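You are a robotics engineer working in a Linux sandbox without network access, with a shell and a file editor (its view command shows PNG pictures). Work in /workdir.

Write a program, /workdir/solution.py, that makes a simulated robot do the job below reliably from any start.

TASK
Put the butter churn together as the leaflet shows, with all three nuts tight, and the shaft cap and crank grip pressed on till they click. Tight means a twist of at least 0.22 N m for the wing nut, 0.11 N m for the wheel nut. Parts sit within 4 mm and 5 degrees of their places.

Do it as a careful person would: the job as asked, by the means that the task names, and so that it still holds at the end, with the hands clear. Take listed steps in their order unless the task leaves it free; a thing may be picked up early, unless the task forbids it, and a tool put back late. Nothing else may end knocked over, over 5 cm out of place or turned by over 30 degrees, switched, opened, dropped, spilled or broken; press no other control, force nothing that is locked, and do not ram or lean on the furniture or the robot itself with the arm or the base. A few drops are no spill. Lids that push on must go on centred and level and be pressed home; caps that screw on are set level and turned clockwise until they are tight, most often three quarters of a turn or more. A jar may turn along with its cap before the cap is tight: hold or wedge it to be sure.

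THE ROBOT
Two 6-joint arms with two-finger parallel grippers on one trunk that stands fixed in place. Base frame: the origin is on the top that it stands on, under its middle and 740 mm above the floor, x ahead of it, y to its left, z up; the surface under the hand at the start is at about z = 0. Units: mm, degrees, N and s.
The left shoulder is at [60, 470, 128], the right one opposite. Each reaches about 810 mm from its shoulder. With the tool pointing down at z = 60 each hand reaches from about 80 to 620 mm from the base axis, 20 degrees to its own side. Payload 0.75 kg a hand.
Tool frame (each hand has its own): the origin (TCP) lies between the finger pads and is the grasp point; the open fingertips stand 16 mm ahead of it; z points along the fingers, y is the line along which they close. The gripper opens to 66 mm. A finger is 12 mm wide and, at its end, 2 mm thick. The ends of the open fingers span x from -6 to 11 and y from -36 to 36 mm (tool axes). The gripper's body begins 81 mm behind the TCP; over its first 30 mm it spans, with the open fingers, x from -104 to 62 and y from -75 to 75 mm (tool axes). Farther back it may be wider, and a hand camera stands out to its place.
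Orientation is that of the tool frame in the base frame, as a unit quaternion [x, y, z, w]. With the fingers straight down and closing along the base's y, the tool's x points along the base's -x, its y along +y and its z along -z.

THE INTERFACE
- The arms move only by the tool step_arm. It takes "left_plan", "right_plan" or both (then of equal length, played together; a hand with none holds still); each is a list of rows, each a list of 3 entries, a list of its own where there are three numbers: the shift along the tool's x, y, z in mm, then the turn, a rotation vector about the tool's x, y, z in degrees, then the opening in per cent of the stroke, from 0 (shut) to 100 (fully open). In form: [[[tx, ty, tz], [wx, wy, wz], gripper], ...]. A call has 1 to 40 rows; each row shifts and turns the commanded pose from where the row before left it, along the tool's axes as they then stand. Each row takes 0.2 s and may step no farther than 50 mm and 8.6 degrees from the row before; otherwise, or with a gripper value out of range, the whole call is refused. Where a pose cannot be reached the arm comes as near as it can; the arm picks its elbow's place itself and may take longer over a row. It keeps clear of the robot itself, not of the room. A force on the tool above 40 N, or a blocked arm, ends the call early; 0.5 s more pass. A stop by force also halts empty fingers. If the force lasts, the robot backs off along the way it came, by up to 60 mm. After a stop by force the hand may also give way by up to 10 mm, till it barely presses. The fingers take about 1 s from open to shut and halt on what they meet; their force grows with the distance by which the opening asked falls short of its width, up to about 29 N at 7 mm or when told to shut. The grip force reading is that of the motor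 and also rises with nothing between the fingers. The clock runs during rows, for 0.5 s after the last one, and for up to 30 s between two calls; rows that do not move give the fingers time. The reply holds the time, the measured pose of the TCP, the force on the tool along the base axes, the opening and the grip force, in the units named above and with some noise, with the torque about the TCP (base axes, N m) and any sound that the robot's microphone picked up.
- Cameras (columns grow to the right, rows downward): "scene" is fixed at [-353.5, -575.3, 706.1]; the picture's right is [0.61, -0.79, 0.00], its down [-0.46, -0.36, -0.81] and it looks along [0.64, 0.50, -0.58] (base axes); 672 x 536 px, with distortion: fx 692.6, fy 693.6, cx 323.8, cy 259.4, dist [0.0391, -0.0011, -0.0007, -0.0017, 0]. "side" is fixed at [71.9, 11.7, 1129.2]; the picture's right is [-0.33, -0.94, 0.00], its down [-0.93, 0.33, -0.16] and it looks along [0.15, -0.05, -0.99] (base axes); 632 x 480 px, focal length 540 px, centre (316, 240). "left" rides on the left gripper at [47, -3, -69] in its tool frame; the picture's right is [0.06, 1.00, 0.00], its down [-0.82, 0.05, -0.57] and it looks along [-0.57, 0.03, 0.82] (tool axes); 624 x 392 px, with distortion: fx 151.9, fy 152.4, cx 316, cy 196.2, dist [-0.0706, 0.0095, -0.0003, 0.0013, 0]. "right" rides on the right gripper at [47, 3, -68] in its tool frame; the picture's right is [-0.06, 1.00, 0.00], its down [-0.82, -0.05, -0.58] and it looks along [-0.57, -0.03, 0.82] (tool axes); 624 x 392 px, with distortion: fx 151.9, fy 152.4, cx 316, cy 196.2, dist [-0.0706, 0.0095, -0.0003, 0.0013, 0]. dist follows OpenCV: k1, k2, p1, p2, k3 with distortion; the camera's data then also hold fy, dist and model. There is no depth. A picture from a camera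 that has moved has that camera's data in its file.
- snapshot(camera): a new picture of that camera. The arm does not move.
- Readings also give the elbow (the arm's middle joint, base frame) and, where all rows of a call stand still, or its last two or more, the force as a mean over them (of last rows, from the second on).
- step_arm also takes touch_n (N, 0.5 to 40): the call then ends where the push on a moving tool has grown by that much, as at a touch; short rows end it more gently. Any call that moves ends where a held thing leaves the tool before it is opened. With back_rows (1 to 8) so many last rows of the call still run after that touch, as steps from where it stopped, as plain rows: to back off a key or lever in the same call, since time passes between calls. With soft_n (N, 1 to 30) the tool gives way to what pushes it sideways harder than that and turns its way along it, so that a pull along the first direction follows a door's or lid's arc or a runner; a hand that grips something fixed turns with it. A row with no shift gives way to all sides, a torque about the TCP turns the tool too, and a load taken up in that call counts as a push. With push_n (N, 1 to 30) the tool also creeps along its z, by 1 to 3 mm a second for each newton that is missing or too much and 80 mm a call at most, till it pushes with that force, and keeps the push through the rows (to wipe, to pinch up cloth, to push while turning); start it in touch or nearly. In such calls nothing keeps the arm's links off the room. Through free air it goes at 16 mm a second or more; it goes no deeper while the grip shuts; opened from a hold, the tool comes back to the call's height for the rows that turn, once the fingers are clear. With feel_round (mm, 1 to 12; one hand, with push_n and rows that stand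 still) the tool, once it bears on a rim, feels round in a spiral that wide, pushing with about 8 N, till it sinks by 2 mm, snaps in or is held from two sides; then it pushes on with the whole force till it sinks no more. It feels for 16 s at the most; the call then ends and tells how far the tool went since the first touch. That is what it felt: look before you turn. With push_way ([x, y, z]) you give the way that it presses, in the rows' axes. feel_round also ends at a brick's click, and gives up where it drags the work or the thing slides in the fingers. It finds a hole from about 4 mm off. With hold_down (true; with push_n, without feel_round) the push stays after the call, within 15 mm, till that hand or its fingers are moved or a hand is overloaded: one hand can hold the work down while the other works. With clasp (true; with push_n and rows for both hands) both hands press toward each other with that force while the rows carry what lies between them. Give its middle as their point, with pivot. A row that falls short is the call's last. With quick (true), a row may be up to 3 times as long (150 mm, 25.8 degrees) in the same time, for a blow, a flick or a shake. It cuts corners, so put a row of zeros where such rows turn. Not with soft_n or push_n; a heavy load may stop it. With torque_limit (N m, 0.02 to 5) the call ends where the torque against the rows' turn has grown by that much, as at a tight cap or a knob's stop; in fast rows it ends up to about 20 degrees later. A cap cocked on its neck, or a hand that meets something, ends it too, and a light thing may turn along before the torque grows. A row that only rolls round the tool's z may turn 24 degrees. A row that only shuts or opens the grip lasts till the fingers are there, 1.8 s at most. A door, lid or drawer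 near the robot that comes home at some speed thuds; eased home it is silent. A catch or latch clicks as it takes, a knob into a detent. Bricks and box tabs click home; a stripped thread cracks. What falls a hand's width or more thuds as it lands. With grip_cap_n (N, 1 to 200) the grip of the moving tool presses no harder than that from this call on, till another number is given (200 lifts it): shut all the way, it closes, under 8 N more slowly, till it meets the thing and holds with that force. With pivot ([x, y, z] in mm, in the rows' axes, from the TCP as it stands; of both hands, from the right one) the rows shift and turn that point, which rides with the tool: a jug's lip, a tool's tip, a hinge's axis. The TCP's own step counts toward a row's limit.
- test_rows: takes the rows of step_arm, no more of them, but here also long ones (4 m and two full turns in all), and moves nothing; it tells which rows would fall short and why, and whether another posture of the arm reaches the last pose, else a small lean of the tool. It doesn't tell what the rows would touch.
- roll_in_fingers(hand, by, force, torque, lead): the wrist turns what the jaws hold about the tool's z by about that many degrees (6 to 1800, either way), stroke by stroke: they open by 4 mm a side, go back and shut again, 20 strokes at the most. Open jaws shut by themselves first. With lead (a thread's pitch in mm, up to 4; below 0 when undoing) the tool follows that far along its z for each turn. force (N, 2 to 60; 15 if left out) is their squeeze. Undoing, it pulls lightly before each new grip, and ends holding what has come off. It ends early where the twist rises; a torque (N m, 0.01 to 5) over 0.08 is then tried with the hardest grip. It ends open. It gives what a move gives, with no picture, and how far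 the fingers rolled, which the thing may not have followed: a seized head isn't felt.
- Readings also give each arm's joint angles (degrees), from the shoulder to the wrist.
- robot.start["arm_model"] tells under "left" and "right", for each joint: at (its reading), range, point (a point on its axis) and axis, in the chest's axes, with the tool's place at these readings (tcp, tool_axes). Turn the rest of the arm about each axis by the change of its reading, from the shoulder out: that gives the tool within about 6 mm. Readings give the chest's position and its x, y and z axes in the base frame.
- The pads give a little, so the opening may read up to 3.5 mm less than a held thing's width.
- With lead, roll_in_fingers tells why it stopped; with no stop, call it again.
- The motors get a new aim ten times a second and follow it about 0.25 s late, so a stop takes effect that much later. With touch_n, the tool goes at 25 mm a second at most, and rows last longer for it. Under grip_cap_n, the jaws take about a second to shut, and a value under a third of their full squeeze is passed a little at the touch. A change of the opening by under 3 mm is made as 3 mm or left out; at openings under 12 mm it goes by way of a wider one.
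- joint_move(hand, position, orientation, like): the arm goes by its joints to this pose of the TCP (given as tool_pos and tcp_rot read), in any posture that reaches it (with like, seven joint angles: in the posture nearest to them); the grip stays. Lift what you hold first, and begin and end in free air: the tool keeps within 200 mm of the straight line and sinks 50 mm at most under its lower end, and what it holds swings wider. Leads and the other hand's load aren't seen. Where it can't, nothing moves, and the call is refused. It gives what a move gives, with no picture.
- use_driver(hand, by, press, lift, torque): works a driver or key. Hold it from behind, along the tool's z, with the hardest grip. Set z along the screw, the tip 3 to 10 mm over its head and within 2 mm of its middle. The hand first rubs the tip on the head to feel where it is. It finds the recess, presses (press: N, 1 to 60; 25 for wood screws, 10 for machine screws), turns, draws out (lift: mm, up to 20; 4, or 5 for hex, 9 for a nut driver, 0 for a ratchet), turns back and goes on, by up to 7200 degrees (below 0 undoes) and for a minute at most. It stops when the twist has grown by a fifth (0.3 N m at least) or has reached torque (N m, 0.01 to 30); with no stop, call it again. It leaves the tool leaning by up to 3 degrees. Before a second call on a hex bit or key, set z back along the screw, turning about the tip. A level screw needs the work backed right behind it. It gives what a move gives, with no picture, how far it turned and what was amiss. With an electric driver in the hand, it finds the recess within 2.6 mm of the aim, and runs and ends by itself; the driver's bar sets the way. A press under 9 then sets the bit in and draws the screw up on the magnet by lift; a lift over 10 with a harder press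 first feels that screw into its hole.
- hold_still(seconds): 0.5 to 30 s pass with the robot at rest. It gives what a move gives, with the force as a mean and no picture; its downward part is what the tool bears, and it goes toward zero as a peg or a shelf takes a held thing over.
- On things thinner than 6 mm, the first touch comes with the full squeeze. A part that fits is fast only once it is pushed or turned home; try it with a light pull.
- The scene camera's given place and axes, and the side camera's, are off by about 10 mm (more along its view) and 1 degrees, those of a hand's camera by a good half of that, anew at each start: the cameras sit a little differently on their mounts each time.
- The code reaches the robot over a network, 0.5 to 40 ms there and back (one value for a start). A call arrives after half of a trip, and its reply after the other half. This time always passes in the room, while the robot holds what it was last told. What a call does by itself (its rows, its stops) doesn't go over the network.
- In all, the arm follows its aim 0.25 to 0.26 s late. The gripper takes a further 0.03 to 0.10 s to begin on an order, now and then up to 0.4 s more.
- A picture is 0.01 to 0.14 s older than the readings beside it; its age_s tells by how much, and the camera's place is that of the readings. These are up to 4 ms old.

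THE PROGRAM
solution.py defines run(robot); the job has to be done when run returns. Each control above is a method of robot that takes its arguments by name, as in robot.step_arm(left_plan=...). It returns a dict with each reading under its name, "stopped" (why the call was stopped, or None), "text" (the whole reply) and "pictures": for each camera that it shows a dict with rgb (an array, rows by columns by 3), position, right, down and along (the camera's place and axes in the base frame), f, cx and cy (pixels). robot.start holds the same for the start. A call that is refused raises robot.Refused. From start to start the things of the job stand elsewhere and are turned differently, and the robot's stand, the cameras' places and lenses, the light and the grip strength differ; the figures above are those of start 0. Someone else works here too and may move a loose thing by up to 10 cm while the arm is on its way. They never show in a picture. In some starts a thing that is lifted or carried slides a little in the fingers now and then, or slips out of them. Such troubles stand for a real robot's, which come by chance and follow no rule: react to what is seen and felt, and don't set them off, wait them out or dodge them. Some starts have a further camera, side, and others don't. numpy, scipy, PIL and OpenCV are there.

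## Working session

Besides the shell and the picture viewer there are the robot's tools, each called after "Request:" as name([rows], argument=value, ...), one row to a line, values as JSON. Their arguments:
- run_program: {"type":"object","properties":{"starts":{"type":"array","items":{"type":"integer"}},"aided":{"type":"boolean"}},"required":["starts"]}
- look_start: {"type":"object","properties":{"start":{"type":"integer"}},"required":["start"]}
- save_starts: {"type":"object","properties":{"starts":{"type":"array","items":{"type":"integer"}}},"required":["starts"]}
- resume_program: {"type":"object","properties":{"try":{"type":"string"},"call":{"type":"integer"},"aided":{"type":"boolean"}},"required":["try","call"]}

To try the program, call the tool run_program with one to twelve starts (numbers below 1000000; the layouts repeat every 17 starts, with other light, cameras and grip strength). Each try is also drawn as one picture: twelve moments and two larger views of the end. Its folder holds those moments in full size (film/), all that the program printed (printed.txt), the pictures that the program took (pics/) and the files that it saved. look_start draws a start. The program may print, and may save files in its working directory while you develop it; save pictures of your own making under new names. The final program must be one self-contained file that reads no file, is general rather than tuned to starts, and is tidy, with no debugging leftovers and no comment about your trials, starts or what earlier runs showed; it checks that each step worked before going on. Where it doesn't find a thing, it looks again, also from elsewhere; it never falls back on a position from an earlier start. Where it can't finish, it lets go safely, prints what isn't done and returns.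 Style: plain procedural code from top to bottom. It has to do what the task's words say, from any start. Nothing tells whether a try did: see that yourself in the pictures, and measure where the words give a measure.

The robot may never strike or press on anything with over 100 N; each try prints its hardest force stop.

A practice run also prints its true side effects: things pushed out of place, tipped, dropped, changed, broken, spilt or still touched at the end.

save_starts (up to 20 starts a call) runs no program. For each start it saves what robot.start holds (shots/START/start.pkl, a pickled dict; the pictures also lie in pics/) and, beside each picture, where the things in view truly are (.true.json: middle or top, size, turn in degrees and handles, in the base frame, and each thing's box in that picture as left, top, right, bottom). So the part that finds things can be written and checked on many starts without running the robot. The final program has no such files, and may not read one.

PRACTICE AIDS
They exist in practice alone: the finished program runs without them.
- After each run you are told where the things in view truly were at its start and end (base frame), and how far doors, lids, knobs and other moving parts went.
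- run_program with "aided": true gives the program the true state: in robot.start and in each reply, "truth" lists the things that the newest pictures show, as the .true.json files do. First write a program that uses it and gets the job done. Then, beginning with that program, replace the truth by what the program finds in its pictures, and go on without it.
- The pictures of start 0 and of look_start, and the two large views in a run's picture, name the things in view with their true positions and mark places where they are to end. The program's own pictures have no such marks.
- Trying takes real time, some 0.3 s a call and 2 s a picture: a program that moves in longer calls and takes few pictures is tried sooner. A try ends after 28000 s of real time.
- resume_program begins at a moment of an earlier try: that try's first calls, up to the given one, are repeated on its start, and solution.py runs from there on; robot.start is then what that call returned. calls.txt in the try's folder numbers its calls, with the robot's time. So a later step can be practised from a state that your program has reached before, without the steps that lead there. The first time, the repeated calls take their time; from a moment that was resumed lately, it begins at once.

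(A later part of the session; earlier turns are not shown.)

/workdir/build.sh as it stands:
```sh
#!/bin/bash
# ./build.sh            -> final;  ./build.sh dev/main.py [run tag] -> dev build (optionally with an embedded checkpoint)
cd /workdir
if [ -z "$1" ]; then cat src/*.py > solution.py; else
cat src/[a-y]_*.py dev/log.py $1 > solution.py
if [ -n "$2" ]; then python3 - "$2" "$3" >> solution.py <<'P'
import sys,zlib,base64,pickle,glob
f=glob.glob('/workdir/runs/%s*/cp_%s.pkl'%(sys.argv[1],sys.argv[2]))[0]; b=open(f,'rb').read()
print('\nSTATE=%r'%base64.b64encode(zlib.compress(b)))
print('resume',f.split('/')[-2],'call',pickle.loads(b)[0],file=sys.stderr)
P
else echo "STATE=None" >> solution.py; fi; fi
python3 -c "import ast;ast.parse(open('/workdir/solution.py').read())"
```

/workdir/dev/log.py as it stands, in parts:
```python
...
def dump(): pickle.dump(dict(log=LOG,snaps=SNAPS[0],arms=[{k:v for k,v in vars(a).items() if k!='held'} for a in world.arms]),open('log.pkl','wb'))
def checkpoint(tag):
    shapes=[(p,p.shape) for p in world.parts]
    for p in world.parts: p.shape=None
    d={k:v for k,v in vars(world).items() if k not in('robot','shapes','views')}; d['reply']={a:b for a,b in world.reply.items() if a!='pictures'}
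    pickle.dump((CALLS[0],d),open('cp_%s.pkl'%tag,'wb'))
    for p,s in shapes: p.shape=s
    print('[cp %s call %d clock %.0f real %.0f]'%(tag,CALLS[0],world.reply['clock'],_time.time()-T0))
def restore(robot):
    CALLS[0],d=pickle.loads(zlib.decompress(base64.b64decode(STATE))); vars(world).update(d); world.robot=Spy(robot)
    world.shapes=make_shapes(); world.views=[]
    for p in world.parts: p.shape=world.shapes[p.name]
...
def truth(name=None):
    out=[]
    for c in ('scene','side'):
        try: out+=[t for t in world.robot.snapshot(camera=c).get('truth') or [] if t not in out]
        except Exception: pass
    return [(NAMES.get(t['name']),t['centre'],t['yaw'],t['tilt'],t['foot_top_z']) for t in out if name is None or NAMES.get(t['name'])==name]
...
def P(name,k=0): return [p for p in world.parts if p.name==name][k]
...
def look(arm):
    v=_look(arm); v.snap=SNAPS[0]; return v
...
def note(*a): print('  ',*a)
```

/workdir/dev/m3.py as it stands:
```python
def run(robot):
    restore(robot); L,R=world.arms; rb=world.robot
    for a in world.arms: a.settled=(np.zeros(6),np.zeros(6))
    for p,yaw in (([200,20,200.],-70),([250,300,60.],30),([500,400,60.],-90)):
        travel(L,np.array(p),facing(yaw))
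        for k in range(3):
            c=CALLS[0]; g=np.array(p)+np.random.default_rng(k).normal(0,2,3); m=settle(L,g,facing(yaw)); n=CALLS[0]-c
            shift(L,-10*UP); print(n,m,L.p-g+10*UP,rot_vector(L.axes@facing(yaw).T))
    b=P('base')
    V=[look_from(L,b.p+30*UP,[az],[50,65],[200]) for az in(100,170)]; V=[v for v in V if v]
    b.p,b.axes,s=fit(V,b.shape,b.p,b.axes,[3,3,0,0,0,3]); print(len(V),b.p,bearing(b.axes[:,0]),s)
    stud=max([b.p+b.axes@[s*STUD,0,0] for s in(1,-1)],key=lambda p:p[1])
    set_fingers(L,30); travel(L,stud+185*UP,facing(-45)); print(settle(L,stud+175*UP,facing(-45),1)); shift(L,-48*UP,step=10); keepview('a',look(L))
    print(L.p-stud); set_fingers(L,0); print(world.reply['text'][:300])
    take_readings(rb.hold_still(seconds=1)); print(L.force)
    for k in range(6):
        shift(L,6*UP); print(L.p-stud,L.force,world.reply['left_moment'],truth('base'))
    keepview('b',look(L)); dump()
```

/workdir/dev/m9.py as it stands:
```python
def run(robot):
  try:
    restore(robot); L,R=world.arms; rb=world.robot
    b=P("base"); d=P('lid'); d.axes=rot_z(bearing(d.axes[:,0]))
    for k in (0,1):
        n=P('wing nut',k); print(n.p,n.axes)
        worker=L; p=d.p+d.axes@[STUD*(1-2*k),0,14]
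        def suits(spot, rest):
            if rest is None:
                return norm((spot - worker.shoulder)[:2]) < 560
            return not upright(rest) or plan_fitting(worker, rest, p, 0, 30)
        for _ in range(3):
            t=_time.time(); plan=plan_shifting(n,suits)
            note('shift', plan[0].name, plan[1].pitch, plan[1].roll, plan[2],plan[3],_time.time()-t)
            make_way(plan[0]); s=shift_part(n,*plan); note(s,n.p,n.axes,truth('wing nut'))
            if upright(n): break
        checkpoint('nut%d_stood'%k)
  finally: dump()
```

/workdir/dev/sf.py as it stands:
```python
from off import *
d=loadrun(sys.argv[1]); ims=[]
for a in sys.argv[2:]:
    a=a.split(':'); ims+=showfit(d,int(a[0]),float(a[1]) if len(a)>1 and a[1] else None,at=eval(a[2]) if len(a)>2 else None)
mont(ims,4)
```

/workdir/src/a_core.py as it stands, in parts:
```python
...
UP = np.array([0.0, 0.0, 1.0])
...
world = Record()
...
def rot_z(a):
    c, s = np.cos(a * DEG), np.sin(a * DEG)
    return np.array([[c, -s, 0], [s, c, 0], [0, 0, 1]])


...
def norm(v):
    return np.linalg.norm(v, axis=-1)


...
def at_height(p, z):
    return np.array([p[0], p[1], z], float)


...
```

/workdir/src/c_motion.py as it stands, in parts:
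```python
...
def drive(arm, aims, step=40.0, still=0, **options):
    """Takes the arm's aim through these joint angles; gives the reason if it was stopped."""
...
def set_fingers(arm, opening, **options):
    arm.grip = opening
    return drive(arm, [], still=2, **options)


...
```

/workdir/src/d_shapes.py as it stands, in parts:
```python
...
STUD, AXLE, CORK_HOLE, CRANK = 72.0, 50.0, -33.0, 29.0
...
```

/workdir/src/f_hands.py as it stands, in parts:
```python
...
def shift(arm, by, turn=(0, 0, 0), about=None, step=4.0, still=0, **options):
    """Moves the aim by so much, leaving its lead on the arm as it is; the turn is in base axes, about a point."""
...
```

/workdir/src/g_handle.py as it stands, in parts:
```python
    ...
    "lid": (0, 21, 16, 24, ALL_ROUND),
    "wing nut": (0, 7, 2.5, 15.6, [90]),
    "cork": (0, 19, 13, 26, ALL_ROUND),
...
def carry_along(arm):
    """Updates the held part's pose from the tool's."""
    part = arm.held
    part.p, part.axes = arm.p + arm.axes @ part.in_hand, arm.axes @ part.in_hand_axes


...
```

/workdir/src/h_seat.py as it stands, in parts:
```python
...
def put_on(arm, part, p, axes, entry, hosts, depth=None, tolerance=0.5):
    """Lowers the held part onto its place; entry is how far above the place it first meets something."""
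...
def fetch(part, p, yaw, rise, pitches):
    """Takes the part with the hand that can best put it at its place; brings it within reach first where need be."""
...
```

View /tmp/m.png

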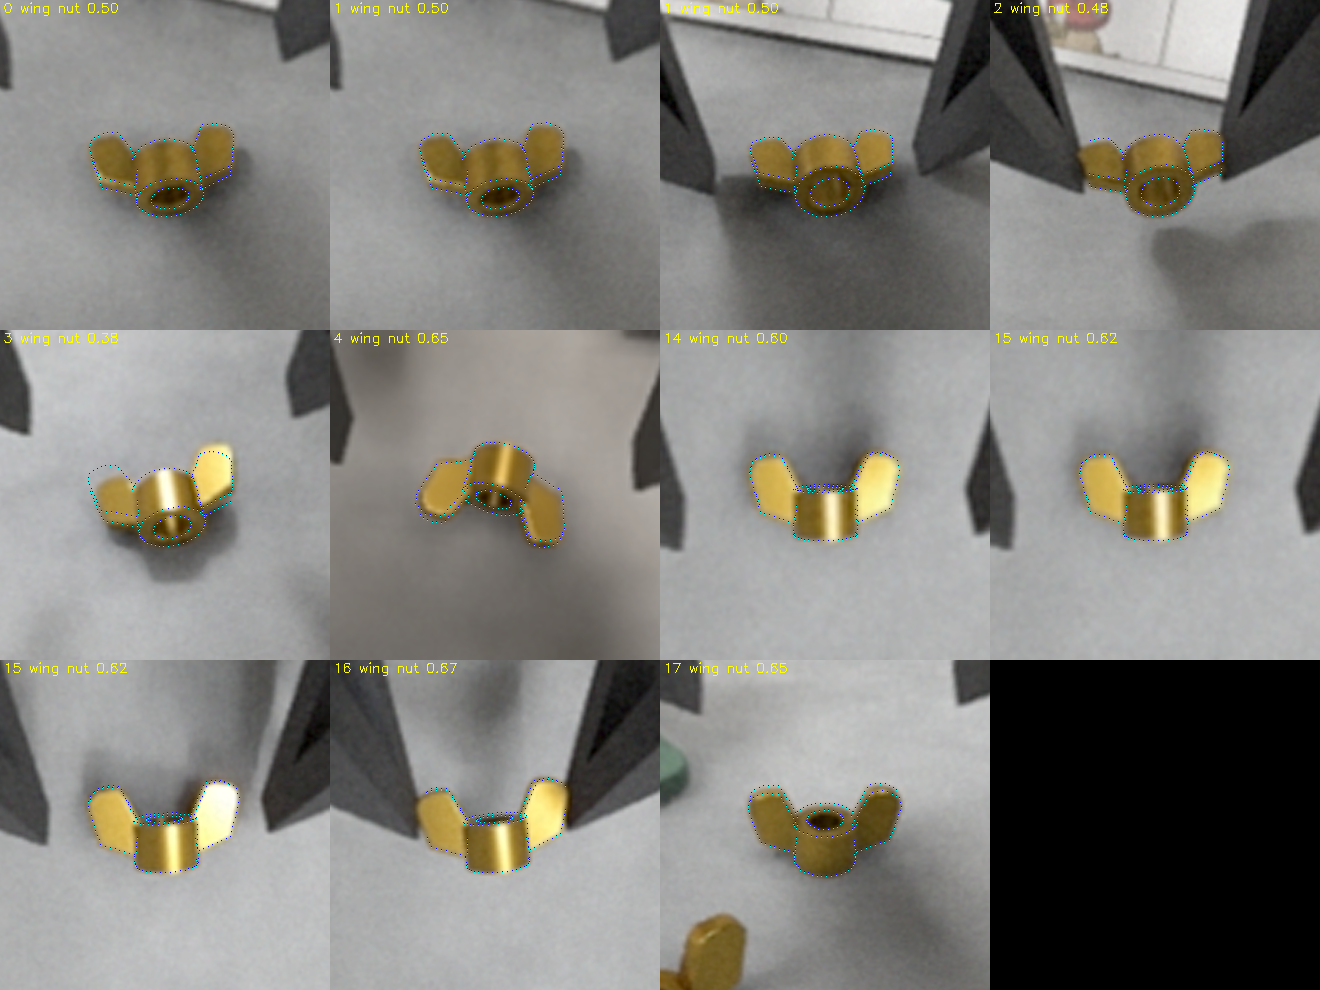

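```bash
cd /workdir; cat > dev/m10.py <<'E'
def run(robot):
  try:
    restore(robot); L,R=world.arms; rb=world.robot
    b=P("base"); d=P('lid'); n0=P('wing nut',0); n0.p=np.array([183.,-14,0]); n0.axes=rot_z(109)
    p=b.p+b.axes@[-STUD,0,139]; print(p,norm((p-L.shoulder)[:2]))
    p=b.p+b.axes@[STUD,0,139]; print(p,norm((p-L.shoulder)[:2]))
    p=b.p+b.axes@[-STUD,0,139]
    n=n0; arm,g,A=fetch(n,p,0,30,(0,)); checkpoint('nut_up')
    put_on(arm,n,p,A,9,[d,b],depth=2,tolerance=.5); checkpoint('nut_on')
    note(arm.q,arm.aim-arm.q,world.reply['text'][-300:])
    for k in range(6):
        aim=arm.aim+[0,0,0,0,0,25]
        drive(arm,[aim],still=1); carry_along(arm); note(n.p-p,arm.q[5],arm.aim-arm.q,world.reply['left_moment'],arm.force,truth('wing nut')[0])
    checkpoint('nut_turned')
  finally: dump()
E
./build.sh dev/m10.py 018 nut1_stood
```

```text
resume 018_start9 call 443
```

Request:
resume_program(try="018_start9", call=443, aided=true)

```text
start 9: the program crashed; ended at 682 s after 49 calls; force stops 0; side effects: ch wing1 is still touched; picture: runs/019_start9/film.png
truly, at the start (base frame, mm): churn base middle [330.0, 13.0, 74.0], turned -93.0 degrees; churn jar middle [329.0, 239.0, 56.0], turned -6.0 degrees; churn shaft middle [450.0, 180.0, 83.0], turned -90.0 degrees; churn paddle middle [545.0, 288.0, 15.0], turned -66.0 degrees; churn paddle middle [499.0, 448.0, 15.0], turned 19.0 degrees; seal ring middle [338.0, 422.0, 7.0], turned 133.0 degrees; churn lid middle [302.0, -211.0, 28.0], turned -90.0 degrees; small pinion middle [418.0, -346.0, 8.0], turned 45.0 degrees; spacer bush middle [430.0, -228.0, 6.0], turned 157.0 degrees; crank wheel middle [609.0, -457.0, 14.0], turned 40.0 degrees; cork stopper middle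 [221.0, 174.0, 13.0], turned 16.0 degrees; wing nut middle [448.0, -28.0, 8.0], turned 122.0 degrees; wing nut middle [511.0, -425.0, 8.0], turned 8.0 degrees; shaft cap middle [200.0, 292.0, 8.0], turned -69.0 degrees; wheel nut middle [593.0, -309.0, 11.0], turned -77.0 degrees; crank grip middle [130.0, -68.0, 10.0], turned 177.0 degrees
truly, at the end (base frame, mm): churn base middle [309.0, 66.0, 74.0], turned -78.0 degrees; churn jar middle [309.0, 65.0, 66.0], turned -60.0 degrees; churn shaft middle [309.0, 66.0, 96.0], turned -87.0 degrees; churn paddle middle [309.0, 65.0, 62.0], turned 93.0 degrees; churn paddle middle [309.0, 66.0, 92.0], turned -87.0 degrees; seal ring middle [309.0, 64.0, 118.0], turned 92.0 degrees; churn lid middle [313.0, 68.0, 152.0], turned -78.0 degrees; small pinion middle [418.0, -346.0, 8.0], turned 45.0 degrees; spacer bush middle [430.0, -228.0, 6.0], turned 157.0 degrees; crank wheel middle [609.0, -457.0, 14.0], turned 40.0 degrees; cork stopper middle [221.0, 174.0, 13.0], turned 16.0 degrees; wing nut middle [296.0, 134.0, 167.0], turned -179.0 degrees; wing nut middle [220.0, -61.0, 10.0], turned 67.0 degrees; shaft cap middle [200.0, 292.0, 8.0], turned -69.0 degrees; wheel nut middle [593.0, -309.0, 11.0], turned -77.0 degrees; crank grip middle [130.0, -68.0, 10.0], turned 177.0 degrees
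2.56 -1.9   0.34] s 0.48
[cp nut_up call 453 clock 629 real 44]
   fit#4 wing nut n1 [297.36 133.83 151.92] d [-0.02  0.01 -0.02] [-0.02 -0.09 -0.08] s 0.46
   fit#5 wing nut n1 [298.07 133.91 151.15] d [ 0.69  0.09 -0.8 ] [-0.01 -1.08 -0.36] s 0.47
   gauge [ 0.11  0.06 -0.15] miss [ 0.32 -0.23 -1.87] part [ 0.43 -0.17 12.13] [('wing nut', [296.0, 134.0, 161.0], 179.0, 1, [151.0, 171.0]), ('wing nut', [220.0, -61.0, 10.0], 67.0, 0, [0.0, 20.0])]
   entered [-0.25  0.72  7.24] 9 [ 1.8 -1.6  7.9]
   fit#6 wing nut n1 [296.17 134.44 152.91] d [-0.43  0.04 -0.03] [ 0.1  -0.23 -0.93] s 0.48
   fit#7 wing nut n1 [297.08 134.49 151.87] d [ 0.48  0.08 -1.07] [ 0.02 -1.38 -1.34] s 0.51
   gauge [-0.28  1.16 -0.14] miss [ 0.13 -0.14  1.91] part [-0.15  1.03 15.91] [('wing nut', [296.0, 135.0, 165.0], 180.0, 1, [154.0, 175.0]), ('wing nut', [220.0, -61.0, 10.0], 67.0, 0, [0.0, 20.0]), ('wing nut', [296.0, 135.0, 164.0], 180.0, 1, [154.0, 174.0])]
   entered [-0.65  1.55  7.55] 9 [ 1.7 -0.5  9.1]
   fit#8 wing nut n1 [295.34 134.38 151.8 ] d [-0.85 -0.08 -0.02] [ 0.47  0.02 -7.05] s 0.45
   fit#9 wing nut n1 [295.95 134.42 150.78] d [-0.24 -0.04 -1.04] [ 0.65  0.13 -8.41] s 0.48
   gauge [-0.39  1.37 -0.16] miss [0.26 0.72 1.38] part [-0.13  2.09 15.38] [('wing nut', [296.0, 136.0, 164.0], 179.0, 1, [154.0, 174.0]), ('wing nut', [220.0, -61.0, 10.0], 67.0, 0, [0.0, 20.0]), ('wing nut', [296.0, 136.0, 164.0], 179.0, 1, [153.0, 174.0])]
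   entered [0.07 1.93 8.01] 9 [ 2.4 -1.4 11. ]
   fit#10 wing nut n1 [294.64 133.51 154.33] d [-2.25 -0.35 -0.06] [ 0.28 -0.73  3.8 ] s 0.21
   fit#11 wing nut n1 [296.12 133.64 152.13] d [-0.77 -0.22 -2.26] [  0.33  -1.6  -16.58] s 0.51
   gauge [ 0.45  0.38 -0.36] miss [-0.14  0.17 -0.19] part [ 0.31  0.56 13.81] [('wing nut', [296.0, 134.0, 164.0], -179.0, 1, [154.0, 174.0]), ('wing nut', [220.0, -61.0, 10.0], 67.0, 0, [0.0, 20.0])]
   entered [ 0.56 -0.08  7.61] 9 [ 1.  -0.1 12.9]
Traceback (most recent call last):
  File "solution.py", line 1391, in run
    put_on(arm,n,p,A,9,[d,b],depth=2,tolerance=.5); checkpoint('nut_on')
    ~~~~~~^^^^^^^^^^^^^^^^^^^^^^^^^^^^^^^^^^^^^^^^
  File "solution.py", line 1259, in put_on
    raise Trouble("the %s does not go on" % part.name)
<run_path>.Trouble: the wing nut does not go on
```

```bash
cd /workdir; head -12 runs/019_start9/printed.txt; cd dev; python3 sf.py 019 0:25 1:25 3:25 5:25 7:25 9:25 11:25
```

```text
[296.58 134.45 139.  ] 410.620488470033
[324.94  -6.73 139.  ] 545.4477912360803
   fetch wing nut left 0
   fit#0 wing nut n1 [183.   -13.69   0.  ] d [-0.    0.31  0.  ] [0.   0.   0.55] s 0.61
   at grasp [-0.79 -0.3   0.2 ]
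   fit#1 wing nut n2 [182.97 -13.35   0.  ] d [-0.03  0.35  0.  ] [ 0.    0.   -0.35] s 0.61
   opening 14.7 32.4
   fit#2 wing nut n1 [181.51 -12.5   22.64] d [-0.16  0.56 -0.03] [-0.26 -0.6   0.46] s 0.48
   fit#3 wing nut n1 [181.89 -13.21  21.84] d [ 0.22 -0.16 -0.84] [-2.56 -1.9   0.34] s 0.48
[cp nut_up call 453 clock 629 real 44]
   fit#4 wing nut n1 [297.36 133.83 151.92] d [-0.02  0.01 -0.02] [-0.02 -0.09 -0.08] s 0.46
   fit#5 wing nut n1 [298.07 133.91 151.15] d [ 0.69  0.09 -0.8 ] [-0.01 -1.08 -0.36] s 0.47
```

View /tmp/m.png

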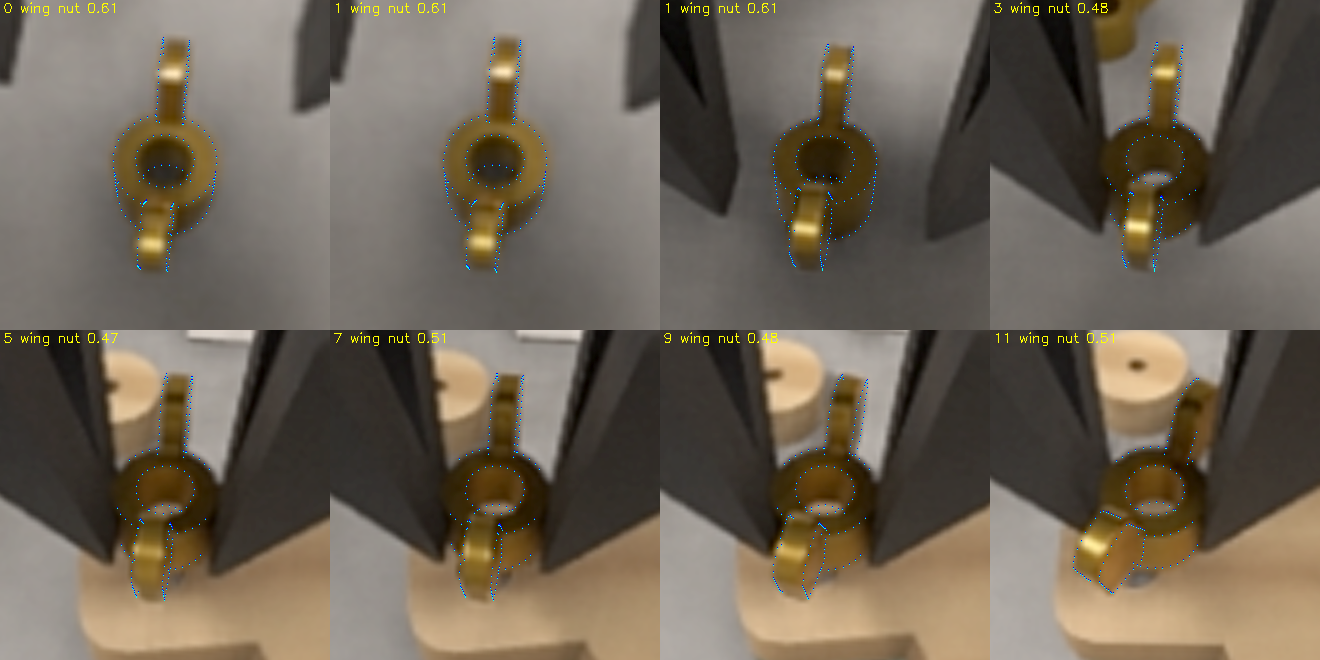

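```bash
cd /workdir; sed -i 's/"wing nut": (0, 7, 2.5, 15.6, \[90\]),/"wing nut": (0, 15.5, 6, 36, [0]),/' src/g_handle.py
cat > dev/m10.py <<'E'
def run(robot):
  try:
    restore(robot); L,R=world.arms; rb=world.robot
    b=P("base"); d=P('lid'); n0=P('wing nut',0); n0.p=np.array([183.,-14,0]); n0.axes=rot_z(109)
    p=b.p+b.axes@[-STUD,0,139]
    n=n0; arm,g,A=fetch(n,p,0,30,(0,)); checkpoint('nut_up')
    put_on(arm,n,p,A,12,[d,b],depth=5,tolerance=.5); checkpoint('nut_on')
    note(arm.q,arm.aim-arm.q,world.reply['text'][-300:])
    for stroke in range(3):
      for k in range(4):
        aim=arm.aim+[0,0,0,0,0,45]
        drive(arm,[aim],still=1); carry_along(arm); note(n.p-p,arm.q[5],arm.aim-arm.q,world.reply['left_moment'],arm.force,truth('wing nut')[0])
      set_fingers(arm,48); note(arm.p-p,truth('wing nut')[0]); drive(arm,[arm.aim-[0,0,0,0,0,180]],still=1); note(arm.p-p,truth('wing nut')[0]); look(arm); set_fingers(arm,0); note(arm.opening)
    checkpoint('nut_turned')
  finally: dump()
E
./build.sh dev/m10.py 018 nut1_stood
```

```text
resume 018_start9 call 443
```

Request:
resume_program(try="018_start9", call=443, aided=true)

```text
start 9: the program ran to its end; ended at 703 s after 84 calls; force stops 0; side effects: ch wing1 is still touched; picture: runs/020_start9/film.png
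truly, at the start (base frame, mm): churn base middle [330.0, 13.0, 74.0], turned -93.0 degrees; churn jar middle [329.0, 239.0, 56.0], turned -6.0 degrees; churn shaft middle [450.0, 180.0, 83.0], turned -90.0 degrees; churn paddle middle [545.0, 288.0, 15.0], turned -66.0 degrees; churn paddle middle [499.0, 448.0, 15.0], turned 19.0 degrees; seal ring middle [338.0, 422.0, 7.0], turned 133.0 degrees; churn lid middle [302.0, -211.0, 28.0], turned -90.0 degrees; small pinion middle [418.0, -346.0, 8.0], turned 45.0 degrees; spacer bush middle [430.0, -228.0, 6.0], turned 157.0 degrees; crank wheel middle [609.0, -457.0, 14.0], turned 40.0 degrees; cork stopper middle [221.0, 174.0, 13.0], turned 16.0 degrees; wing nut middle [448.0, -28.0, 8.0], turned 122.0 degrees; wing nut middle [511.0, -425.0, 8.0], turned 8.0 degrees; shaft cap middle [200.0, 292.0, 8.0], turned -69.0 degrees; wheel nut middle [593.0, -309.0, 11.0], turned -77.0 degrees; crank grip middle [130.0, -68.0, 10.0], turned 177.0 degrees
truly, at the end (base frame, mm): churn base middle [310.0, 64.0, 74.0], turned -78.0 degrees; churn jar middle [310.0, 62.0, 66.0], turned -60.0 degrees; churn shaft middle [310.0, 63.0, 96.0], turned -88.0 degrees; churn paddle middle [310.0, 63.0, 62.0], turned 92.0 degrees; churn paddle middle [310.0, 63.0, 92.0], turned -88.0 degrees; seal ring middle [310.0, 62.0, 118.0], turned 91.0 degrees; churn lid middle [314.0, 65.0, 152.0], turned -78.0 degrees; small pinion middle [418.0, -346.0, 8.0], turned 45.0 degrees; spacer bush middle [430.0, -228.0, 6.0], turned 157.0 degrees; crank wheel middle [609.0, -457.0, 14.0], turned 40.0 degrees; cork stopper middle [221.0, 174.0, 13.0], turned 16.0 degrees; wing nut middle [295.0, 134.0, 155.0], turned 46.0 degrees; wing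 nut middle [220.0, -61.0, 10.0], turned 67.0 degrees; shaft cap middle [200.0, 292.0, 8.0], turned -69.0 degrees; wheel nut middle [593.0, -309.0, 11.0], turned -77.0 degrees; crank grip middle [130.0, -68.0, 10.0], turned 177.0 degrees
   6.07] 128.67892483691028 [-0.36 -0.8  -0.43 -0.06 -0.31  0.62] [-0.14, -0.01, 0.16] [-2.6  3.6  2.3] ('wing nut', [295.0, 134.0, 156.0], 91.0, 0, [146.0, 166.0])
   [-0.38  1.22  5.72] 173.6357092100193 [-0.4  -0.81 -0.49 -0.32 -0.41  0.66] [0.18, 0.0, 0.15] [-0.3  2.5  3. ] ('wing nut', [295.0, 134.0, 156.0], 46.0, 0, [146.0, 166.0])
   [-0.26  1.28  5.74] 174.84649731555157 [-0.39 -0.76 -0.55 -0.39 -0.33 44.45] [0.17, -0.01, 0.11] [-0.5  2.9  2.7] ('wing nut', [295.0, 134.0, 156.0], 45.0, 0, [146.0, 166.0])
   [-2.16 -0.98 26.01] ('wing nut', [295.0, 134.0, 156.0], 45.0, 0, [146.0, 166.0])
   [-3.44 -1.7  26.22] ('wing nut', [295.0, 134.0, 156.0], 45.0, 0, [146.0, 166.0])
   33.8
   [-0.41  2.7   5.55] 39.66854870841283 [-0.47 -0.9  -0.4  -0.29 -0.21 44.63] [-0.02, -0.1, 0.15] [-0.1  4.9  1.1] ('wing nut', [295.0, 134.0, 156.0], 1.0, 0, [146.0, 166.0])
   [0.99 2.14 5.19] 85.00357613429456 [-0.43 -1.01 -0.32 -0.43 -0.21 44.29] [-0.07, -0.09, 0.14] [-0.5  3.8 -0.1] ('wing nut', [295.0, 134.0, 156.0], -44.0, 0, [146.0, 165.0])
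   [1.48 1.01 4.85] 129.97679605294914 [-0.44 -1.12 -0.23 -0.4  -0.28 44.32] [-0.07, -0.06, 0.11] [-0.7  4.1 -0.4] ('wing nut', [295.0, 134.0, 155.0], -89.0, 0, [145.0, 165.0])
   [ 1.1  -0.3   4.63] 174.6623827780461 [-0.44 -1.07 -0.33 -0.35 -0.08 44.63] [0.22, -0.03, 0.1] [ 2.3 -1.2  1. ] ('wing nut', [295.0, 134.0, 155.0], -134.0, 0, [145.0, 165.0])
   [-1.91 -0.53 25.11] ('wing nut', [295.0, 134.0, 155.0], -134.0, 0, [145.0, 165.0])
   [-2.95 -2.03 24.96] ('wing nut', [295.0, 134.0, 155.0], -134.0, 0, [145.0, 165.0])
   33.6
   [-0.33  2.09  4.25] 39.80333378202036 [-0.43 -1.04 -0.45 -0.29 -0.01 44.49] [0.06, -0.09, 0.1] [1.6 0.5 0.1] ('wing nut', [295.0, 134.0, 155.0], -178.0, 0, [145.0, 165.0])
   [0.39 1.64 4.12] 85.05427096587458 [-0.44 -1.1  -0.39 -0.21 -0.11 44.24] [-0.09, -0.13, 0.13] [-0.2  2.6 -0.4] ('wing nut', [295.0, 134.0, 155.0], 137.0, 0, [145.0, 165.0])
   [0.83 0.82 3.93] 130.18538683512728 [-0.4  -1.16 -0.35 -0.31 -0.19 44.11] [-0.05, -0.1, 0.12] [ 1.   1.6 -0.6] ('wing nut', [295.0, 134.0, 155.0], 92.0, 0, [145.0, 165.0])
   [0.62 0.07 3.66] 174.6957751401686 [-0.34 -1.15 -0.42 -0.49 -0.13 44.6 ] [0.02, -0.15, 0.16] [-0.5  2.6  0. ] ('wing nut', [295.0, 134.0, 155.0], 47.0, 0, [145.0, 164.0])
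   [-1.36 -0.6  23.74] ('wing nut', [295.0, 134.0, 155.0], 47.0, 0, [145.0, 164.0])
   [-3.63 -1.4  24.03] ('wing nut', [295.0, 134.0, 155.0], 47.0, 0, [145.0, 164.0])
   33.6
[cp nut_turned call 527 clock 703 real 65]
```

```bash
cd /workdir; cut -c1-260 runs/020_start9/printed.txt | head -60
```

```text
   fetch wing nut left 0
   fit#0 wing nut n1 [182.9  -13.75   0.  ] d [-0.1   0.25  0.  ] [ 0.    0.   -0.21] s 0.59
   at grasp [-0.62 -0.57  0.5 ]
   fit#1 wing nut n2 [183.09 -13.63   0.  ] d [0.19 0.12 0.  ] [0.  0.  0.3] s 0.58
   opening 34.2 32.3
   fit#2 wing nut n1 [182.01 -11.92  22.82] d [ 0.52  0.35 -0.11] [-0.24  0.95  0.4 ] s 0.52
[cp nut_up call 453 clock 632 real 8]
   fit#3 wing nut n1 [298.   132.84 153.78] d [ 0.12 -0.13 -0.07] [-0.43  0.24 -0.55] s 0.51
   gauge [-0.31 -0.   -0.  ] miss [ 0.08  0.17 -1.43] part [-0.23  0.17 15.57] [('wing nut', [296.0, 134.0, 164.0], -180.0, 2, [154.0, 174.0]), ('wing nut', [220.0, -61.0, 10.0], 67.0, 0, [0.0, 20.0])]
   entered [-0.52  0.04  8.39] 12 [ 3.8 -3.2  4.2]
   down [-0.56  0.52  6.52] [ 3.6 -2.5  6.4] [('wing nut', [295.0, 134.0, 156.0], -179.0, 0, [146.0, 166.0]), ('wing nut', [220.0, -61.0, 10.0], 67.0, 0, [0.0, 20.0])]
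[cp nut_on call 467 clock 652 real 18]
   [-53.51  10.67  -2.02  -3.75  82.38  39.21] [-0.34 -1.09  0.05 -0.18 -0.32  0.08] ing: 51.7
right_grip_force: 0.1
right_joint angles: [-1.6, -20.5, 0.0, 105.0, 2.8, 95.7, -1.9]
right_elbow: [11.1, -469.0, 429.9]
left joints allow a turn about the tool's z of: [130.0, -210.0]
chest position: [-0.1, -0.0, 128.0]
chest axes: [[1.0, 0.0, 0.0001], [0.0, 1.0, 0.0], [-0.0001, 0.0, 1.0]]
   [-0.56  0.6   6.38] 83.35103202598445 [-0.33 -1.   -0.1  -0.05 -0.37  0.94] [-0.04, -0.02, 0.15] [0.3 0.  4.1] ('wing nut', [295.0, 134.0, 156.0], 137.0, 0, [146.0, 166.0])
   [-0.7   0.9   6.07] 128.67892483691028 [-0.36 -0.8  -0.43 -0.06 -0.31  0.62] [-0.14, -0.01, 0.16] [-2.6  3.6  2.3] ('wing nut', [295.0, 134.0, 156.0], 91.0, 0, [146.0, 166.0])
   [-0.38  1.22  5.72] 173.6357092100193 [-0.4  -0.81 -0.49 -0.32 -0.41  0.66] [0.18, 0.0, 0.15] [-0.3  2.5  3. ] ('wing nut', [295.0, 134.0, 156.0], 46.0, 0, [146.0, 166.0])
   [-0.26  1.28  5.74] 174.84649731555157 [-0.39 -0.76 -0.55 -0.39 -0.33 44.45] [0.17, -0.01, 0.11] [-0.5  2.9  2.7] ('wing nut', [295.0, 134.0, 156.0], 45.0, 0, [146.0, 166.0])
   [-2.16 -0.98 26.01] ('wing nut', [295.0, 134.0, 156.0], 45.0, 0, [146.0, 166.0])
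   [-3.44 -1.7  26.22] ('wing nut', [295.0, 134.0, 156.0], 45.0, 0, [146.0, 166.0])
   33.8
   [-0.41  2.7   5.55] 39.66854870841283 [-0.47 -0.9  -0.4  -0.29 -0.21 44.63] [-0.02, -0.1, 0.15] [-0.1  4.9  1.1] ('wing nut', [295.0, 134.0, 156.0], 1.0, 0, [146.0, 166.0])
   [0.99 2.14 5.19] 85.00357613429456 [-0.43 -1.01 -0.32 -0.43 -0.21 44.29] [-0.07, -0.09, 0.14] [-0.5  3.8 -0.1] ('wing nut', [295.0, 134.0, 156.0], -44.0, 0, [146.0, 165.0])
   [1.48 1.01 4.85] 129.97679605294914 [-0.44 -1.12 -0.23 -0.4  -0.28 44.32] [-0.07, -0.06, 0.11] [-0.7  4.1 -0.4] ('wing nut', [295.0, 134.0, 155.0], -89.0, 0, [145.0, 165.0])
   [ 1.1  -0.3   4.63] 174.6623827780461 [-0.44 -1.07 -0.33 -0.35 -0.08 44.63] [0.22, -0.03, 0.1] [ 2.3 -1.2  1. ] ('wing nut', [295.0, 134.0, 155.0], -134.0, 0, [145.0, 165.0])
   [-1.91 -0.53 25.11] ('wing nut', [295.0, 134.0, 155.0], -134.0, 0, [145.0, 165.0])
   [-2.95 -2.03 24.96] ('wing nut', [295.0, 134.0, 155.0], -134.0, 0, [145.0, 165.0])
   33.6
   [-0.33  2.09  4.25] 39.80333378202036 [-0.43 -1.04 -0.45 -0.29 -0.01 44.49] [0.06, -0.09, 0.1] [1.6 0.5 0.1] ('wing nut', [295.0, 134.0, 155.0], -178.0, 0, [145.0, 165.0])
   [0.39 1.64 4.12] 85.05427096587458 [-0.44 -1.1  -0.39 -0.21 -0.11 44.24] [-0.09, -0.13, 0.13] [-0.2  2.6 -0.4] ('wing nut', [295.0, 134.0, 155.0], 137.0, 0, [145.0, 165.0])
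   [0.83 0.82 3.93] 130.18538683512728 [-0.4  -1.16 -0.35 -0.31 -0.19 44.11] [-0.05, -0.1, 0.12] [ 1.   1.6 -0.6] ('wing nut', [295.0, 134.0, 155.0], 92.0, 0, [145.0, 165.0])
   [0.62 0.07 3.66] 174.6957751401686 [-0.34 -1.15 -0.42 -0.49 -0.13 44.6 ] [0.02, -0.15, 0.16] [-0.5  2.6  0. ] ('wing nut', [295.0, 134.0, 155.0], 47.0, 0, [145.0, 164.0])
   [-1.36 -0.6  23.74] ('wing nut', [295.0, 134.0, 155.0], 47.0, 0, [145.0, 164.0])
   [-3.63 -1.4  24.03] ('wing nut', [295.0, 134.0, 155.0], 47.0, 0, [145.0, 164.0])
   33.6
[cp nut_turned call 527 clock 703 real 65]
```

```bash
cd /workdir; cat > dev/m11.py <<'E'
def run(robot):
  try:
    restore(robot); L,R=world.arms; rb=world.robot
    b=P("base"); d=P('lid'); n=P('wing nut',0); arm=L
    p=b.p+b.axes@[-STUD,0,139]; J6=np.eye(6)[5]
    drive(arm,[arm.aim+60*J6]); done=False; total=60
    for stroke in range(14):
      set_fingers(arm,48); drive(arm,[arm.aim-180*J6],still=1); shift(arm,-0.8*UP); set_fingers(arm,0); note('stroke',stroke,total,arm.opening,truth('wing nut')[0])
      if stroke==3: checkpoint('nut_3')
      for k in range(36 if stroke>2 else 1):
        a=5 if stroke>2 else 180
        drive(arm,[arm.aim+a*J6],still=1); carry_along(arm); total+=a; lag=(arm.aim-arm.q)[5]
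        if k%9==0 or lag>0.9: note(total,n.p-p,'%.1f %.2f'%(arm.q[5],lag),world.reply['left_moment'],arm.force)
        if lag>1.5: done=True; break
      if done: break
    checkpoint('nut_snug')
    for k in range(30):
        drive(arm,[arm.aim+1.5*J6],still=2); lag=(arm.aim-arm.q)[5]; t=world.reply['text']
        note('%.1f %.2f'%(arm.q[5],lag),world.reply['left_moment'],arm.opening,[l for l in t.split('\n') if 'sound' in l.lower() or 'hear' in l.lower()],truth('wing nut')[0][1:3] if k%3==0 else '')
    note(truth('base'))
  finally: dump()
E
./build.sh dev/m11.py 020 nut_on
```

```text
resume 020_start9 call 467
```

Request:
resume_program(try="020_start9", call=467, aided=true)

```text
start 9: the program ran to its end; ended at 1045 s after 377 calls; force stops 0; side effects: ch wing1 is still touched; picture: runs/021_start9/film.png
truly, at the start (base frame, mm): churn base middle [330.0, 13.0, 74.0], turned -93.0 degrees; churn jar middle [329.0, 239.0, 56.0], turned -6.0 degrees; churn shaft middle [450.0, 180.0, 83.0], turned -90.0 degrees; churn paddle middle [545.0, 288.0, 15.0], turned -66.0 degrees; churn paddle middle [499.0, 448.0, 15.0], turned 19.0 degrees; seal ring middle [338.0, 422.0, 7.0], turned 133.0 degrees; churn lid middle [302.0, -211.0, 28.0], turned -90.0 degrees; small pinion middle [418.0, -346.0, 8.0], turned 45.0 degrees; spacer bush middle [430.0, -228.0, 6.0], turned 157.0 degrees; crank wheel middle [609.0, -457.0, 14.0], turned 40.0 degrees; cork stopper middle [221.0, 174.0, 13.0], turned 16.0 degrees; wing nut middle [448.0, -28.0, 8.0], turned 122.0 degrees; wing nut middle [511.0, -425.0, 8.0], turned 8.0 degrees; shaft cap middle [200.0, 292.0, 8.0], turned -69.0 degrees; wheel nut middle [593.0, -309.0, 11.0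], turned -77.0 degrees; crank grip middle [130.0, -68.0, 10.0], turned 177.0 degrees
truly, at the end (base frame, mm): churn base middle [310.0, 64.0, 74.0], turned -78.0 degrees; churn jar middle [310.0, 62.0, 66.0], turned -60.0 degrees; churn shaft middle [310.0, 63.0, 96.0], turned -88.0 degrees; churn paddle middle [310.0, 63.0, 62.0], turned 93.0 degrees; churn paddle middle [310.0, 63.0, 92.0], turned -88.0 degrees; seal ring middle [310.0, 62.0, 118.0], turned 92.0 degrees; churn lid middle [314.0, 65.0, 152.0], turned -78.0 degrees; small pinion middle [418.0, -346.0, 8.0], turned 45.0 degrees; spacer bush middle [430.0, -228.0, 6.0], turned 157.0 degrees; crank wheel middle [609.0, -457.0, 14.0], turned 40.0 degrees; cork stopper middle [221.0, 174.0, 13.0], turned 16.0 degrees; wing nut middle [295.0, 134.0, 150.0], turned 131.0 degrees; wing nut middle [220.0, -61.0, 10.0], turned 67.0 degrees; shaft cap middle [200.0, 292.0, 8.0], turned -69.0 degrees; wheel nut middle [593.0, -309.0, 11.0], turned -77.0 degrees; crank grip middle [130.0, -68.0, 10.0], turned 177.0 degrees
0.52  3.26 -3.07] 68.2 1.14 [-0.02, -0.12, 0.13] [-1.   3.5  0.4]
   1835 [ 1.03  3.33 -3.16] 73.3 1.03 [0.07, -0.06, 0.12] [0.5 0.8 2.9]
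   1840 [ 1.24  3.24 -3.16] 78.1 1.20 [0.02, -0.12, 0.1] [1.3 1.  3.8]
   1845 [ 1.38  3.05 -3.19] 83.0 1.25 [-0.03, -0.12, 0.13] [0.3 1.9 0.2]
   1850 [ 1.62  2.84 -3.26] 88.0 1.26 [0.0, -0.15, 0.14] [0.4 0.7 0.8]
   1855 [ 1.79  2.62 -3.27] 93.0 1.27 [0.1, -0.04, 0.1] [ 0.8  1.5 -0.1]
   1860 [ 1.95  2.34 -3.27] 98.2 1.05 [0.08, -0.08, 0.18] [1.4 1.3 1. ]
   stroke 10 1860 13.9 ('wing nut', [295.0, 134.0, 150.0], -169.0, 0, [140.0, 160.0])
   1865 [-3.76 -1.18 -3.15] -77.0 1.26 [-0.01, -0.03, 0.15] [0.1 1.6 1.7]
   1870 [-3.92 -0.95 -3.25] -72.1 1.34 [-0.23, -0.08, 0.12] [-0.3  1.9  1.9]
   1875 [-3.92 -0.74 -3.22] -67.4 1.66 [-0.11, -0.06, 0.14] [-1.6  1.8  1.6]
[cp nut_snug call 792 clock 1011 real 303]
   -65.8 1.54 [-0.08, 0.05, 0.14] 13.9 [] ([295.0, 134.0, 150.0], 175.0)
   -64.2 1.52 [-0.05, -0.02, 0.12] 13.9 [] 
   -62.9 1.64 [-0.04, 0.0, 0.15] 13.9 [] 
   -61.0 1.32 [-0.11, 0.01, 0.15] 13.9 [] ([295.0, 134.0, 150.0], 171.0)
   -59.6 1.42 [0.02, 0.03, 0.14] 13.9 [] 
   -58.0 1.33 [0.01, 0.05, 0.15] 13.9 [] 
   -56.4 1.19 [-0.11, 0.01, 0.13] 13.9 [] ([295.0, 134.0, 150.0], 166.0)
   -54.9 1.21 [-0.15, 0.01, 0.15] 13.9 [] 
   -53.7 1.51 [0.01, 0.05, 0.14] 13.9 [] 
   -52.2 1.53 [-0.16, -0.01, 0.13] 13.9 [] ([295.0, 134.0, 150.0], 162.0)
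   -50.8 1.61 [-0.23, 0.03, 0.13] 13.9 [] 
   -49.5 1.74 [-0.11, 0.01, 0.2] 13.9 [] 
   -47.6 1.42 [-0.04, -0.01, 0.15] 13.9 [] ([295.0, 134.0, 150.0], 157.0)
   -46.1 1.39 [-0.05, 0.07, 0.13] 13.9 [] 
   -44.5 1.24 [0.05, 0.04, 0.11] 13.9 [] 
   -43.0 1.25 [-0.09, 0.04, 0.16] 13.9 [] ([295.0, 134.0, 150.0], 152.0)
   -41.5 1.26 [-0.03, 0.01, 0.17] 13.9 [] 
   -40.1 1.39 [-0.09, 0.03, 0.15] 13.9 [] 
   -38.5 1.31 [-0.04, 0.08, 0.13] 13.9 [] ([295.0, 134.0, 150.0], 148.0)
   -37.2 1.48 [-0.06, 0.03, 0.16] 13.9 [] 
   -35.6 1.36 [-0.06, 0.04, 0.15] 13.9 [] 
   -34.2 1.54 [-0.13, 0.07, 0.13] 13.9 [] ([295.0, 134.0, 150.0], 144.0)
   -32.6 1.41 [-0.12, 0.05, 0.16] 13.9 [] 
   -31.0 1.24 [0.04, 0.02, 0.16] 13.9 [] 
   -29.6 1.36 [-0.14, 0.03, 0.13] 13.9 [] ([295.0, 134.0, 150.0], 139.0)
   -28.3 1.60 [-0.12, 0.04, 0.16] 13.9 [] 
   -26.5 1.30 [-0.09, 0.03, 0.16] 13.9 [] 
   -25.2 1.47 [-0.13, 0.07, 0.13] 13.9 [] ([295.0, 134.0, 150.0], 134.0)
   -23.4 1.17 [0.17, -0.02, 0.15] 13.9 [] 
   -22.0 1.24 [-0.08, 0.06, 0.17] 13.9 [] 
   [('base', [310.0, 64.0, 74.0], -78.0, 0, [0.0, 148.0])]
```

```bash
cd /workdir; cut -c1-200 runs/021_start9/printed.txt | head -50
```

```text
   stroke 0 60 33.4 ('wing nut', [295.0, 134.0, 156.0], 122.0, 0, [146.0, 166.0])
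   240 [3.22 3.31 3.61] 98.5 0.75 [0.09, 0.03, 0.12] [1.9 2.  0.7]
   stroke 1 240 33.2 ('wing nut', [295.0, 134.0, 155.0], -56.0, 0, [146.0, 165.0])
   420 [2.56 2.8  2.37] 98.6 0.67 [0.08, 0.0, 0.11] [ 2.5 -1.4  1.7]
   stroke 2 420 32.8 ('wing nut', [295.0, 134.0, 155.0], 124.0, 0, [145.0, 165.0])
   600 [2.74 2.89 0.57] 98.7 0.62 [-0.03, -0.05, 0.1] [1.  2.6 0.6]
   stroke 3 600 32.3 ('wing nut', [295.0, 134.0, 154.0], -54.0, 0, [144.0, 164.0])
[cp nut_3 call 495 clock 710 real 51]
   605 [-4.41 -0.95  0.82] -76.4 0.73 [-0.12, 0.02, 0.2] [-1.4  1.7 -0.1]
   620 [-4.88  0.15  0.86] -61.7 0.97 [-0.21, -0.04, 0.17] [-2.   2.8  1.2]
   650 [-4.79  2.46  0.76] -31.2 0.51 [0.2, 0.03, 0.15] [-1.1  1.4  4.1]
   675 [-3.6   4.05  0.55] -6.6 0.94 [0.1, -0.09, 0.16] [-2.1  4.9  0.2]
   695 [-2.41  5.04  0.27] 13.7 0.62 [0.17, 0.01, 0.08] [-2.1  4.  -0.4]
   740 [ 1.01  5.12 -0.09] 58.8 0.49 [0.01, -0.19, 0.11] [-0.4  3.1 -0.1]
   stroke 4 780 32.3 ('wing nut', [295.0, 134.0, 154.0], 128.0, 0, [144.0, 164.0])
   785 [-4.12 -0.85 -0.08] -76.5 0.79 [-0.14, -0.05, 0.15] [-0.6  1.   1.8]
   830 [-4.27  2.01 -0.22] -31.7 0.99 [-0.01, -0.09, 0.13] [-3.5  4.   0.4]
   840 [-4.16  2.98 -0.2 ] -21.7 0.95 [-0.04, -0.04, 0.13] [-3.2  5.5  0.8]
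   865 [-2.75  4.08 -0.35] 3.2 1.04 [0.14, 0.03, 0.14] [0.4 2.6 0.4]
   870 [-2.41  4.22 -0.43] 8.4 0.92 [0.12, -0.06, 0.13] [-1.9  3.4  0.9]
   875 [-1.94  4.52 -0.44] 13.4 0.85 [0.26, -0.01, 0.1] [-0.2  1.8  2.5]
   895 [-0.75  4.92 -0.82] 33.4 0.91 [0.06, -0.01, 0.18] [-2.1  4.2 -0.5]
   920 [ 0.71  4.37 -0.89] 58.6 0.73 [0.05, -0.1, 0.15] [-1.5  4.1 -0.4]
   935 [ 1.52  3.92 -0.99] 73.2 1.05 [-0.03, -0.09, 0.13] [-0.7  4.4 -0.6]
   stroke 5 960 32.1 ('wing nut', [295.0, 134.0, 153.0], -49.0, 0, [143.0, 163.0])
   965 [-3.79 -0.97 -0.76] -76.5 0.82 [-0.07, 0.04, 0.14] [-2.2  0.8 -1.1]
   970 [-3.93 -0.53 -0.75] -71.6 0.92 [0.0, 0.05, 0.13] [-0.5 -1.   1.4]
   975 [-4.03 -0.21 -0.82] -66.7 1.00 [-0.12, -0.07, 0.18] [0.5 0.4 1.7]
   980 [-4.16  0.12 -0.82] -61.8 1.05 [-0.14, -0.01, 0.16] [-2.2  3.6  0.1]
   985 [-3.99  0.46 -0.72] -56.8 1.07 [-0.13, -0.09, 0.18] [-0.7  1.4  2.7]
   1010 [-4.03  2.29 -0.7 ] -31.7 0.98 [0.06, 0.01, 0.14] [-1.1  2.2  1.2]
   1025 [-3.32  2.82 -1.25] -16.7 0.98 [0.05, -0.03, 0.12] [-1.3  2.5  1. ]
   1030 [-3.18  3.14 -1.26] -11.9 1.19 [0.08, -0.01, 0.14] [-1.2  1.7  0.3]
   1035 [-2.89  3.55 -1.24] -6.7 1.02 [0.07, -0.04, 0.12] [-1.   3.5 -0.8]
   1040 [-2.69  3.73 -1.23] -1.8 1.05 [0.09, 0.04, 0.17] [-1.4  2.2  0.6]
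   1050 [-2.16  4.2  -1.29] 8.2 1.14 [0.18, 0.03, 0.14] [-0.7  2.4 -0.2]
   1055 [-1.77  4.36 -1.11] 13.7 0.63 [0.25, -0.07, 0.15] [-0.2  1.9  0.8]
   1060 [-1.58  4.5  -1.21] 18.3 1.00 [0.07, -0.06, 0.13] [-0.5  2.8 -0.3]
   1070 [-0.93  4.55 -1.31] 28.4 0.91 [0.01, -0.14, 0.14] [-2.6  4.7  0.3]
   1075 [-0.71  4.23 -1.4 ] 33.3 0.97 [0.08, -0.1, 0.1] [-0.6  2.5  0.1]
   1080 [-0.41  4.25 -1.41] 38.3 0.99 [0.02, -0.1, 0.15] [-2.   4.3 -0.3]
   1100 [ 0.79  4.06 -1.49] 58.4 0.89 [0.16, -0.03, 0.14] [ 0.7  1.2 -0.2]
   1110 [ 1.3   3.75 -1.6 ] 68.3 0.97 [-0.03, -0.1, 0.13] [-0.1  3.1  0.2]
   1115 [ 1.62  3.57 -1.79] 73.2 1.04 [-0.11, -0.17, 0.13] [-1.4  3.8 -0.4]
   1120 [ 1.83  3.38 -1.79] 78.2 1.07 [0.08, -0.04, 0.12] [0.4 1.1 0.3]
   stroke 6 1140 31.9 ('wing nut', [295.0, 134.0, 152.0], 134.0, 0, [143.0, 162.0])
   1145 [-3.69 -0.91 -1.66] -76.7 0.98 [-0.02, 0.06, 0.13] [-0.5  1.8  0.9]
   1150 [-3.8  -0.59 -1.64] -71.6 0.92 [-0.04, 0.07, 0.19] [0.1 0.3 0.7]
   1155 [-3.95 -0.25 -1.73] -66.8 1.05 [0.01, 0.06, 0.16] [ 0.  -0.2  1.2]
   1165 [-4.11  0.43 -1.53] -56.9 1.14 [-0.08, -0.07, 0.1] [-2.7  3.7  0.3]
```

```bash
cd /workdir
cat > dev/m11.py <<'E'
def run(robot):
  try:
    restore(robot); L,R=world.arms; rb=world.robot
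    b=P("base"); d=P('lid'); n=P('wing nut',0); arm=L
    p=b.p+b.axes@[-STUD,0,139]; J6=np.eye(6)[5]
    note('in hand',n.in_hand,arm.p-p)
    drive(arm,[arm.aim+120*J6]); total=120; done=False
    for stroke in range(16):
      q6=arm.q[5]-(270 if stroke==0 else 180); 
      set_fingers(arm,50); drive(arm,[np.r_[arm.aim[:5],q6-3],np.r_[arm.aim[:5],q6+.6]],still=1)
      z=146-total*1.25/360+3+16
      miss=at_height(p,z)-arm.p; shift(arm,miss*[.7,.7,1]); set_fingers(arm,0); note('stroke',stroke,total,arm.opening,'%.1f'%arm.q[5],arm.p-at_height(p,z),truth('wing nut')[0])
      if stroke==9: checkpoint('nut_9')
      for k in range(18 if stroke>8 else 1):
        a=10 if stroke>8 else 180
        drive(arm,[arm.aim+a*J6],still=3 if stroke>8 else 0); carry_along(arm); total+=a; m=world.reply['left_moment']
        if k%3==0 or m[2]>.19: note(total,arm.p-p,'%.1f %.2f'%(arm.q[5],(arm.aim-arm.q)[5]),m,arm.force)
        if m[2]>.22: done=True; break
      if done: break
    checkpoint('nut_snug')
    for k in range(40):
        drive(arm,[arm.aim+2*J6],still=3); lag=(arm.aim-arm.q)[5]; t=world.reply['text']
        note('%.1f %.2f'%(arm.q[5],lag),world.reply['left_moment'],arm.opening,[l for l in t.split('\n') if 'sound' in l.lower() or 'hear' in l.lower()],(truth('wing nut')[0][1:3],truth('base')[0][2]) if k%3==0 else '')
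        if arm.q[5]>170: break
    note(truth('base'),list(world.reply))
  finally: dump()
E
./build.sh dev/m11.py 020 nut_on
```

```text
resume 020_start9 call 467
```

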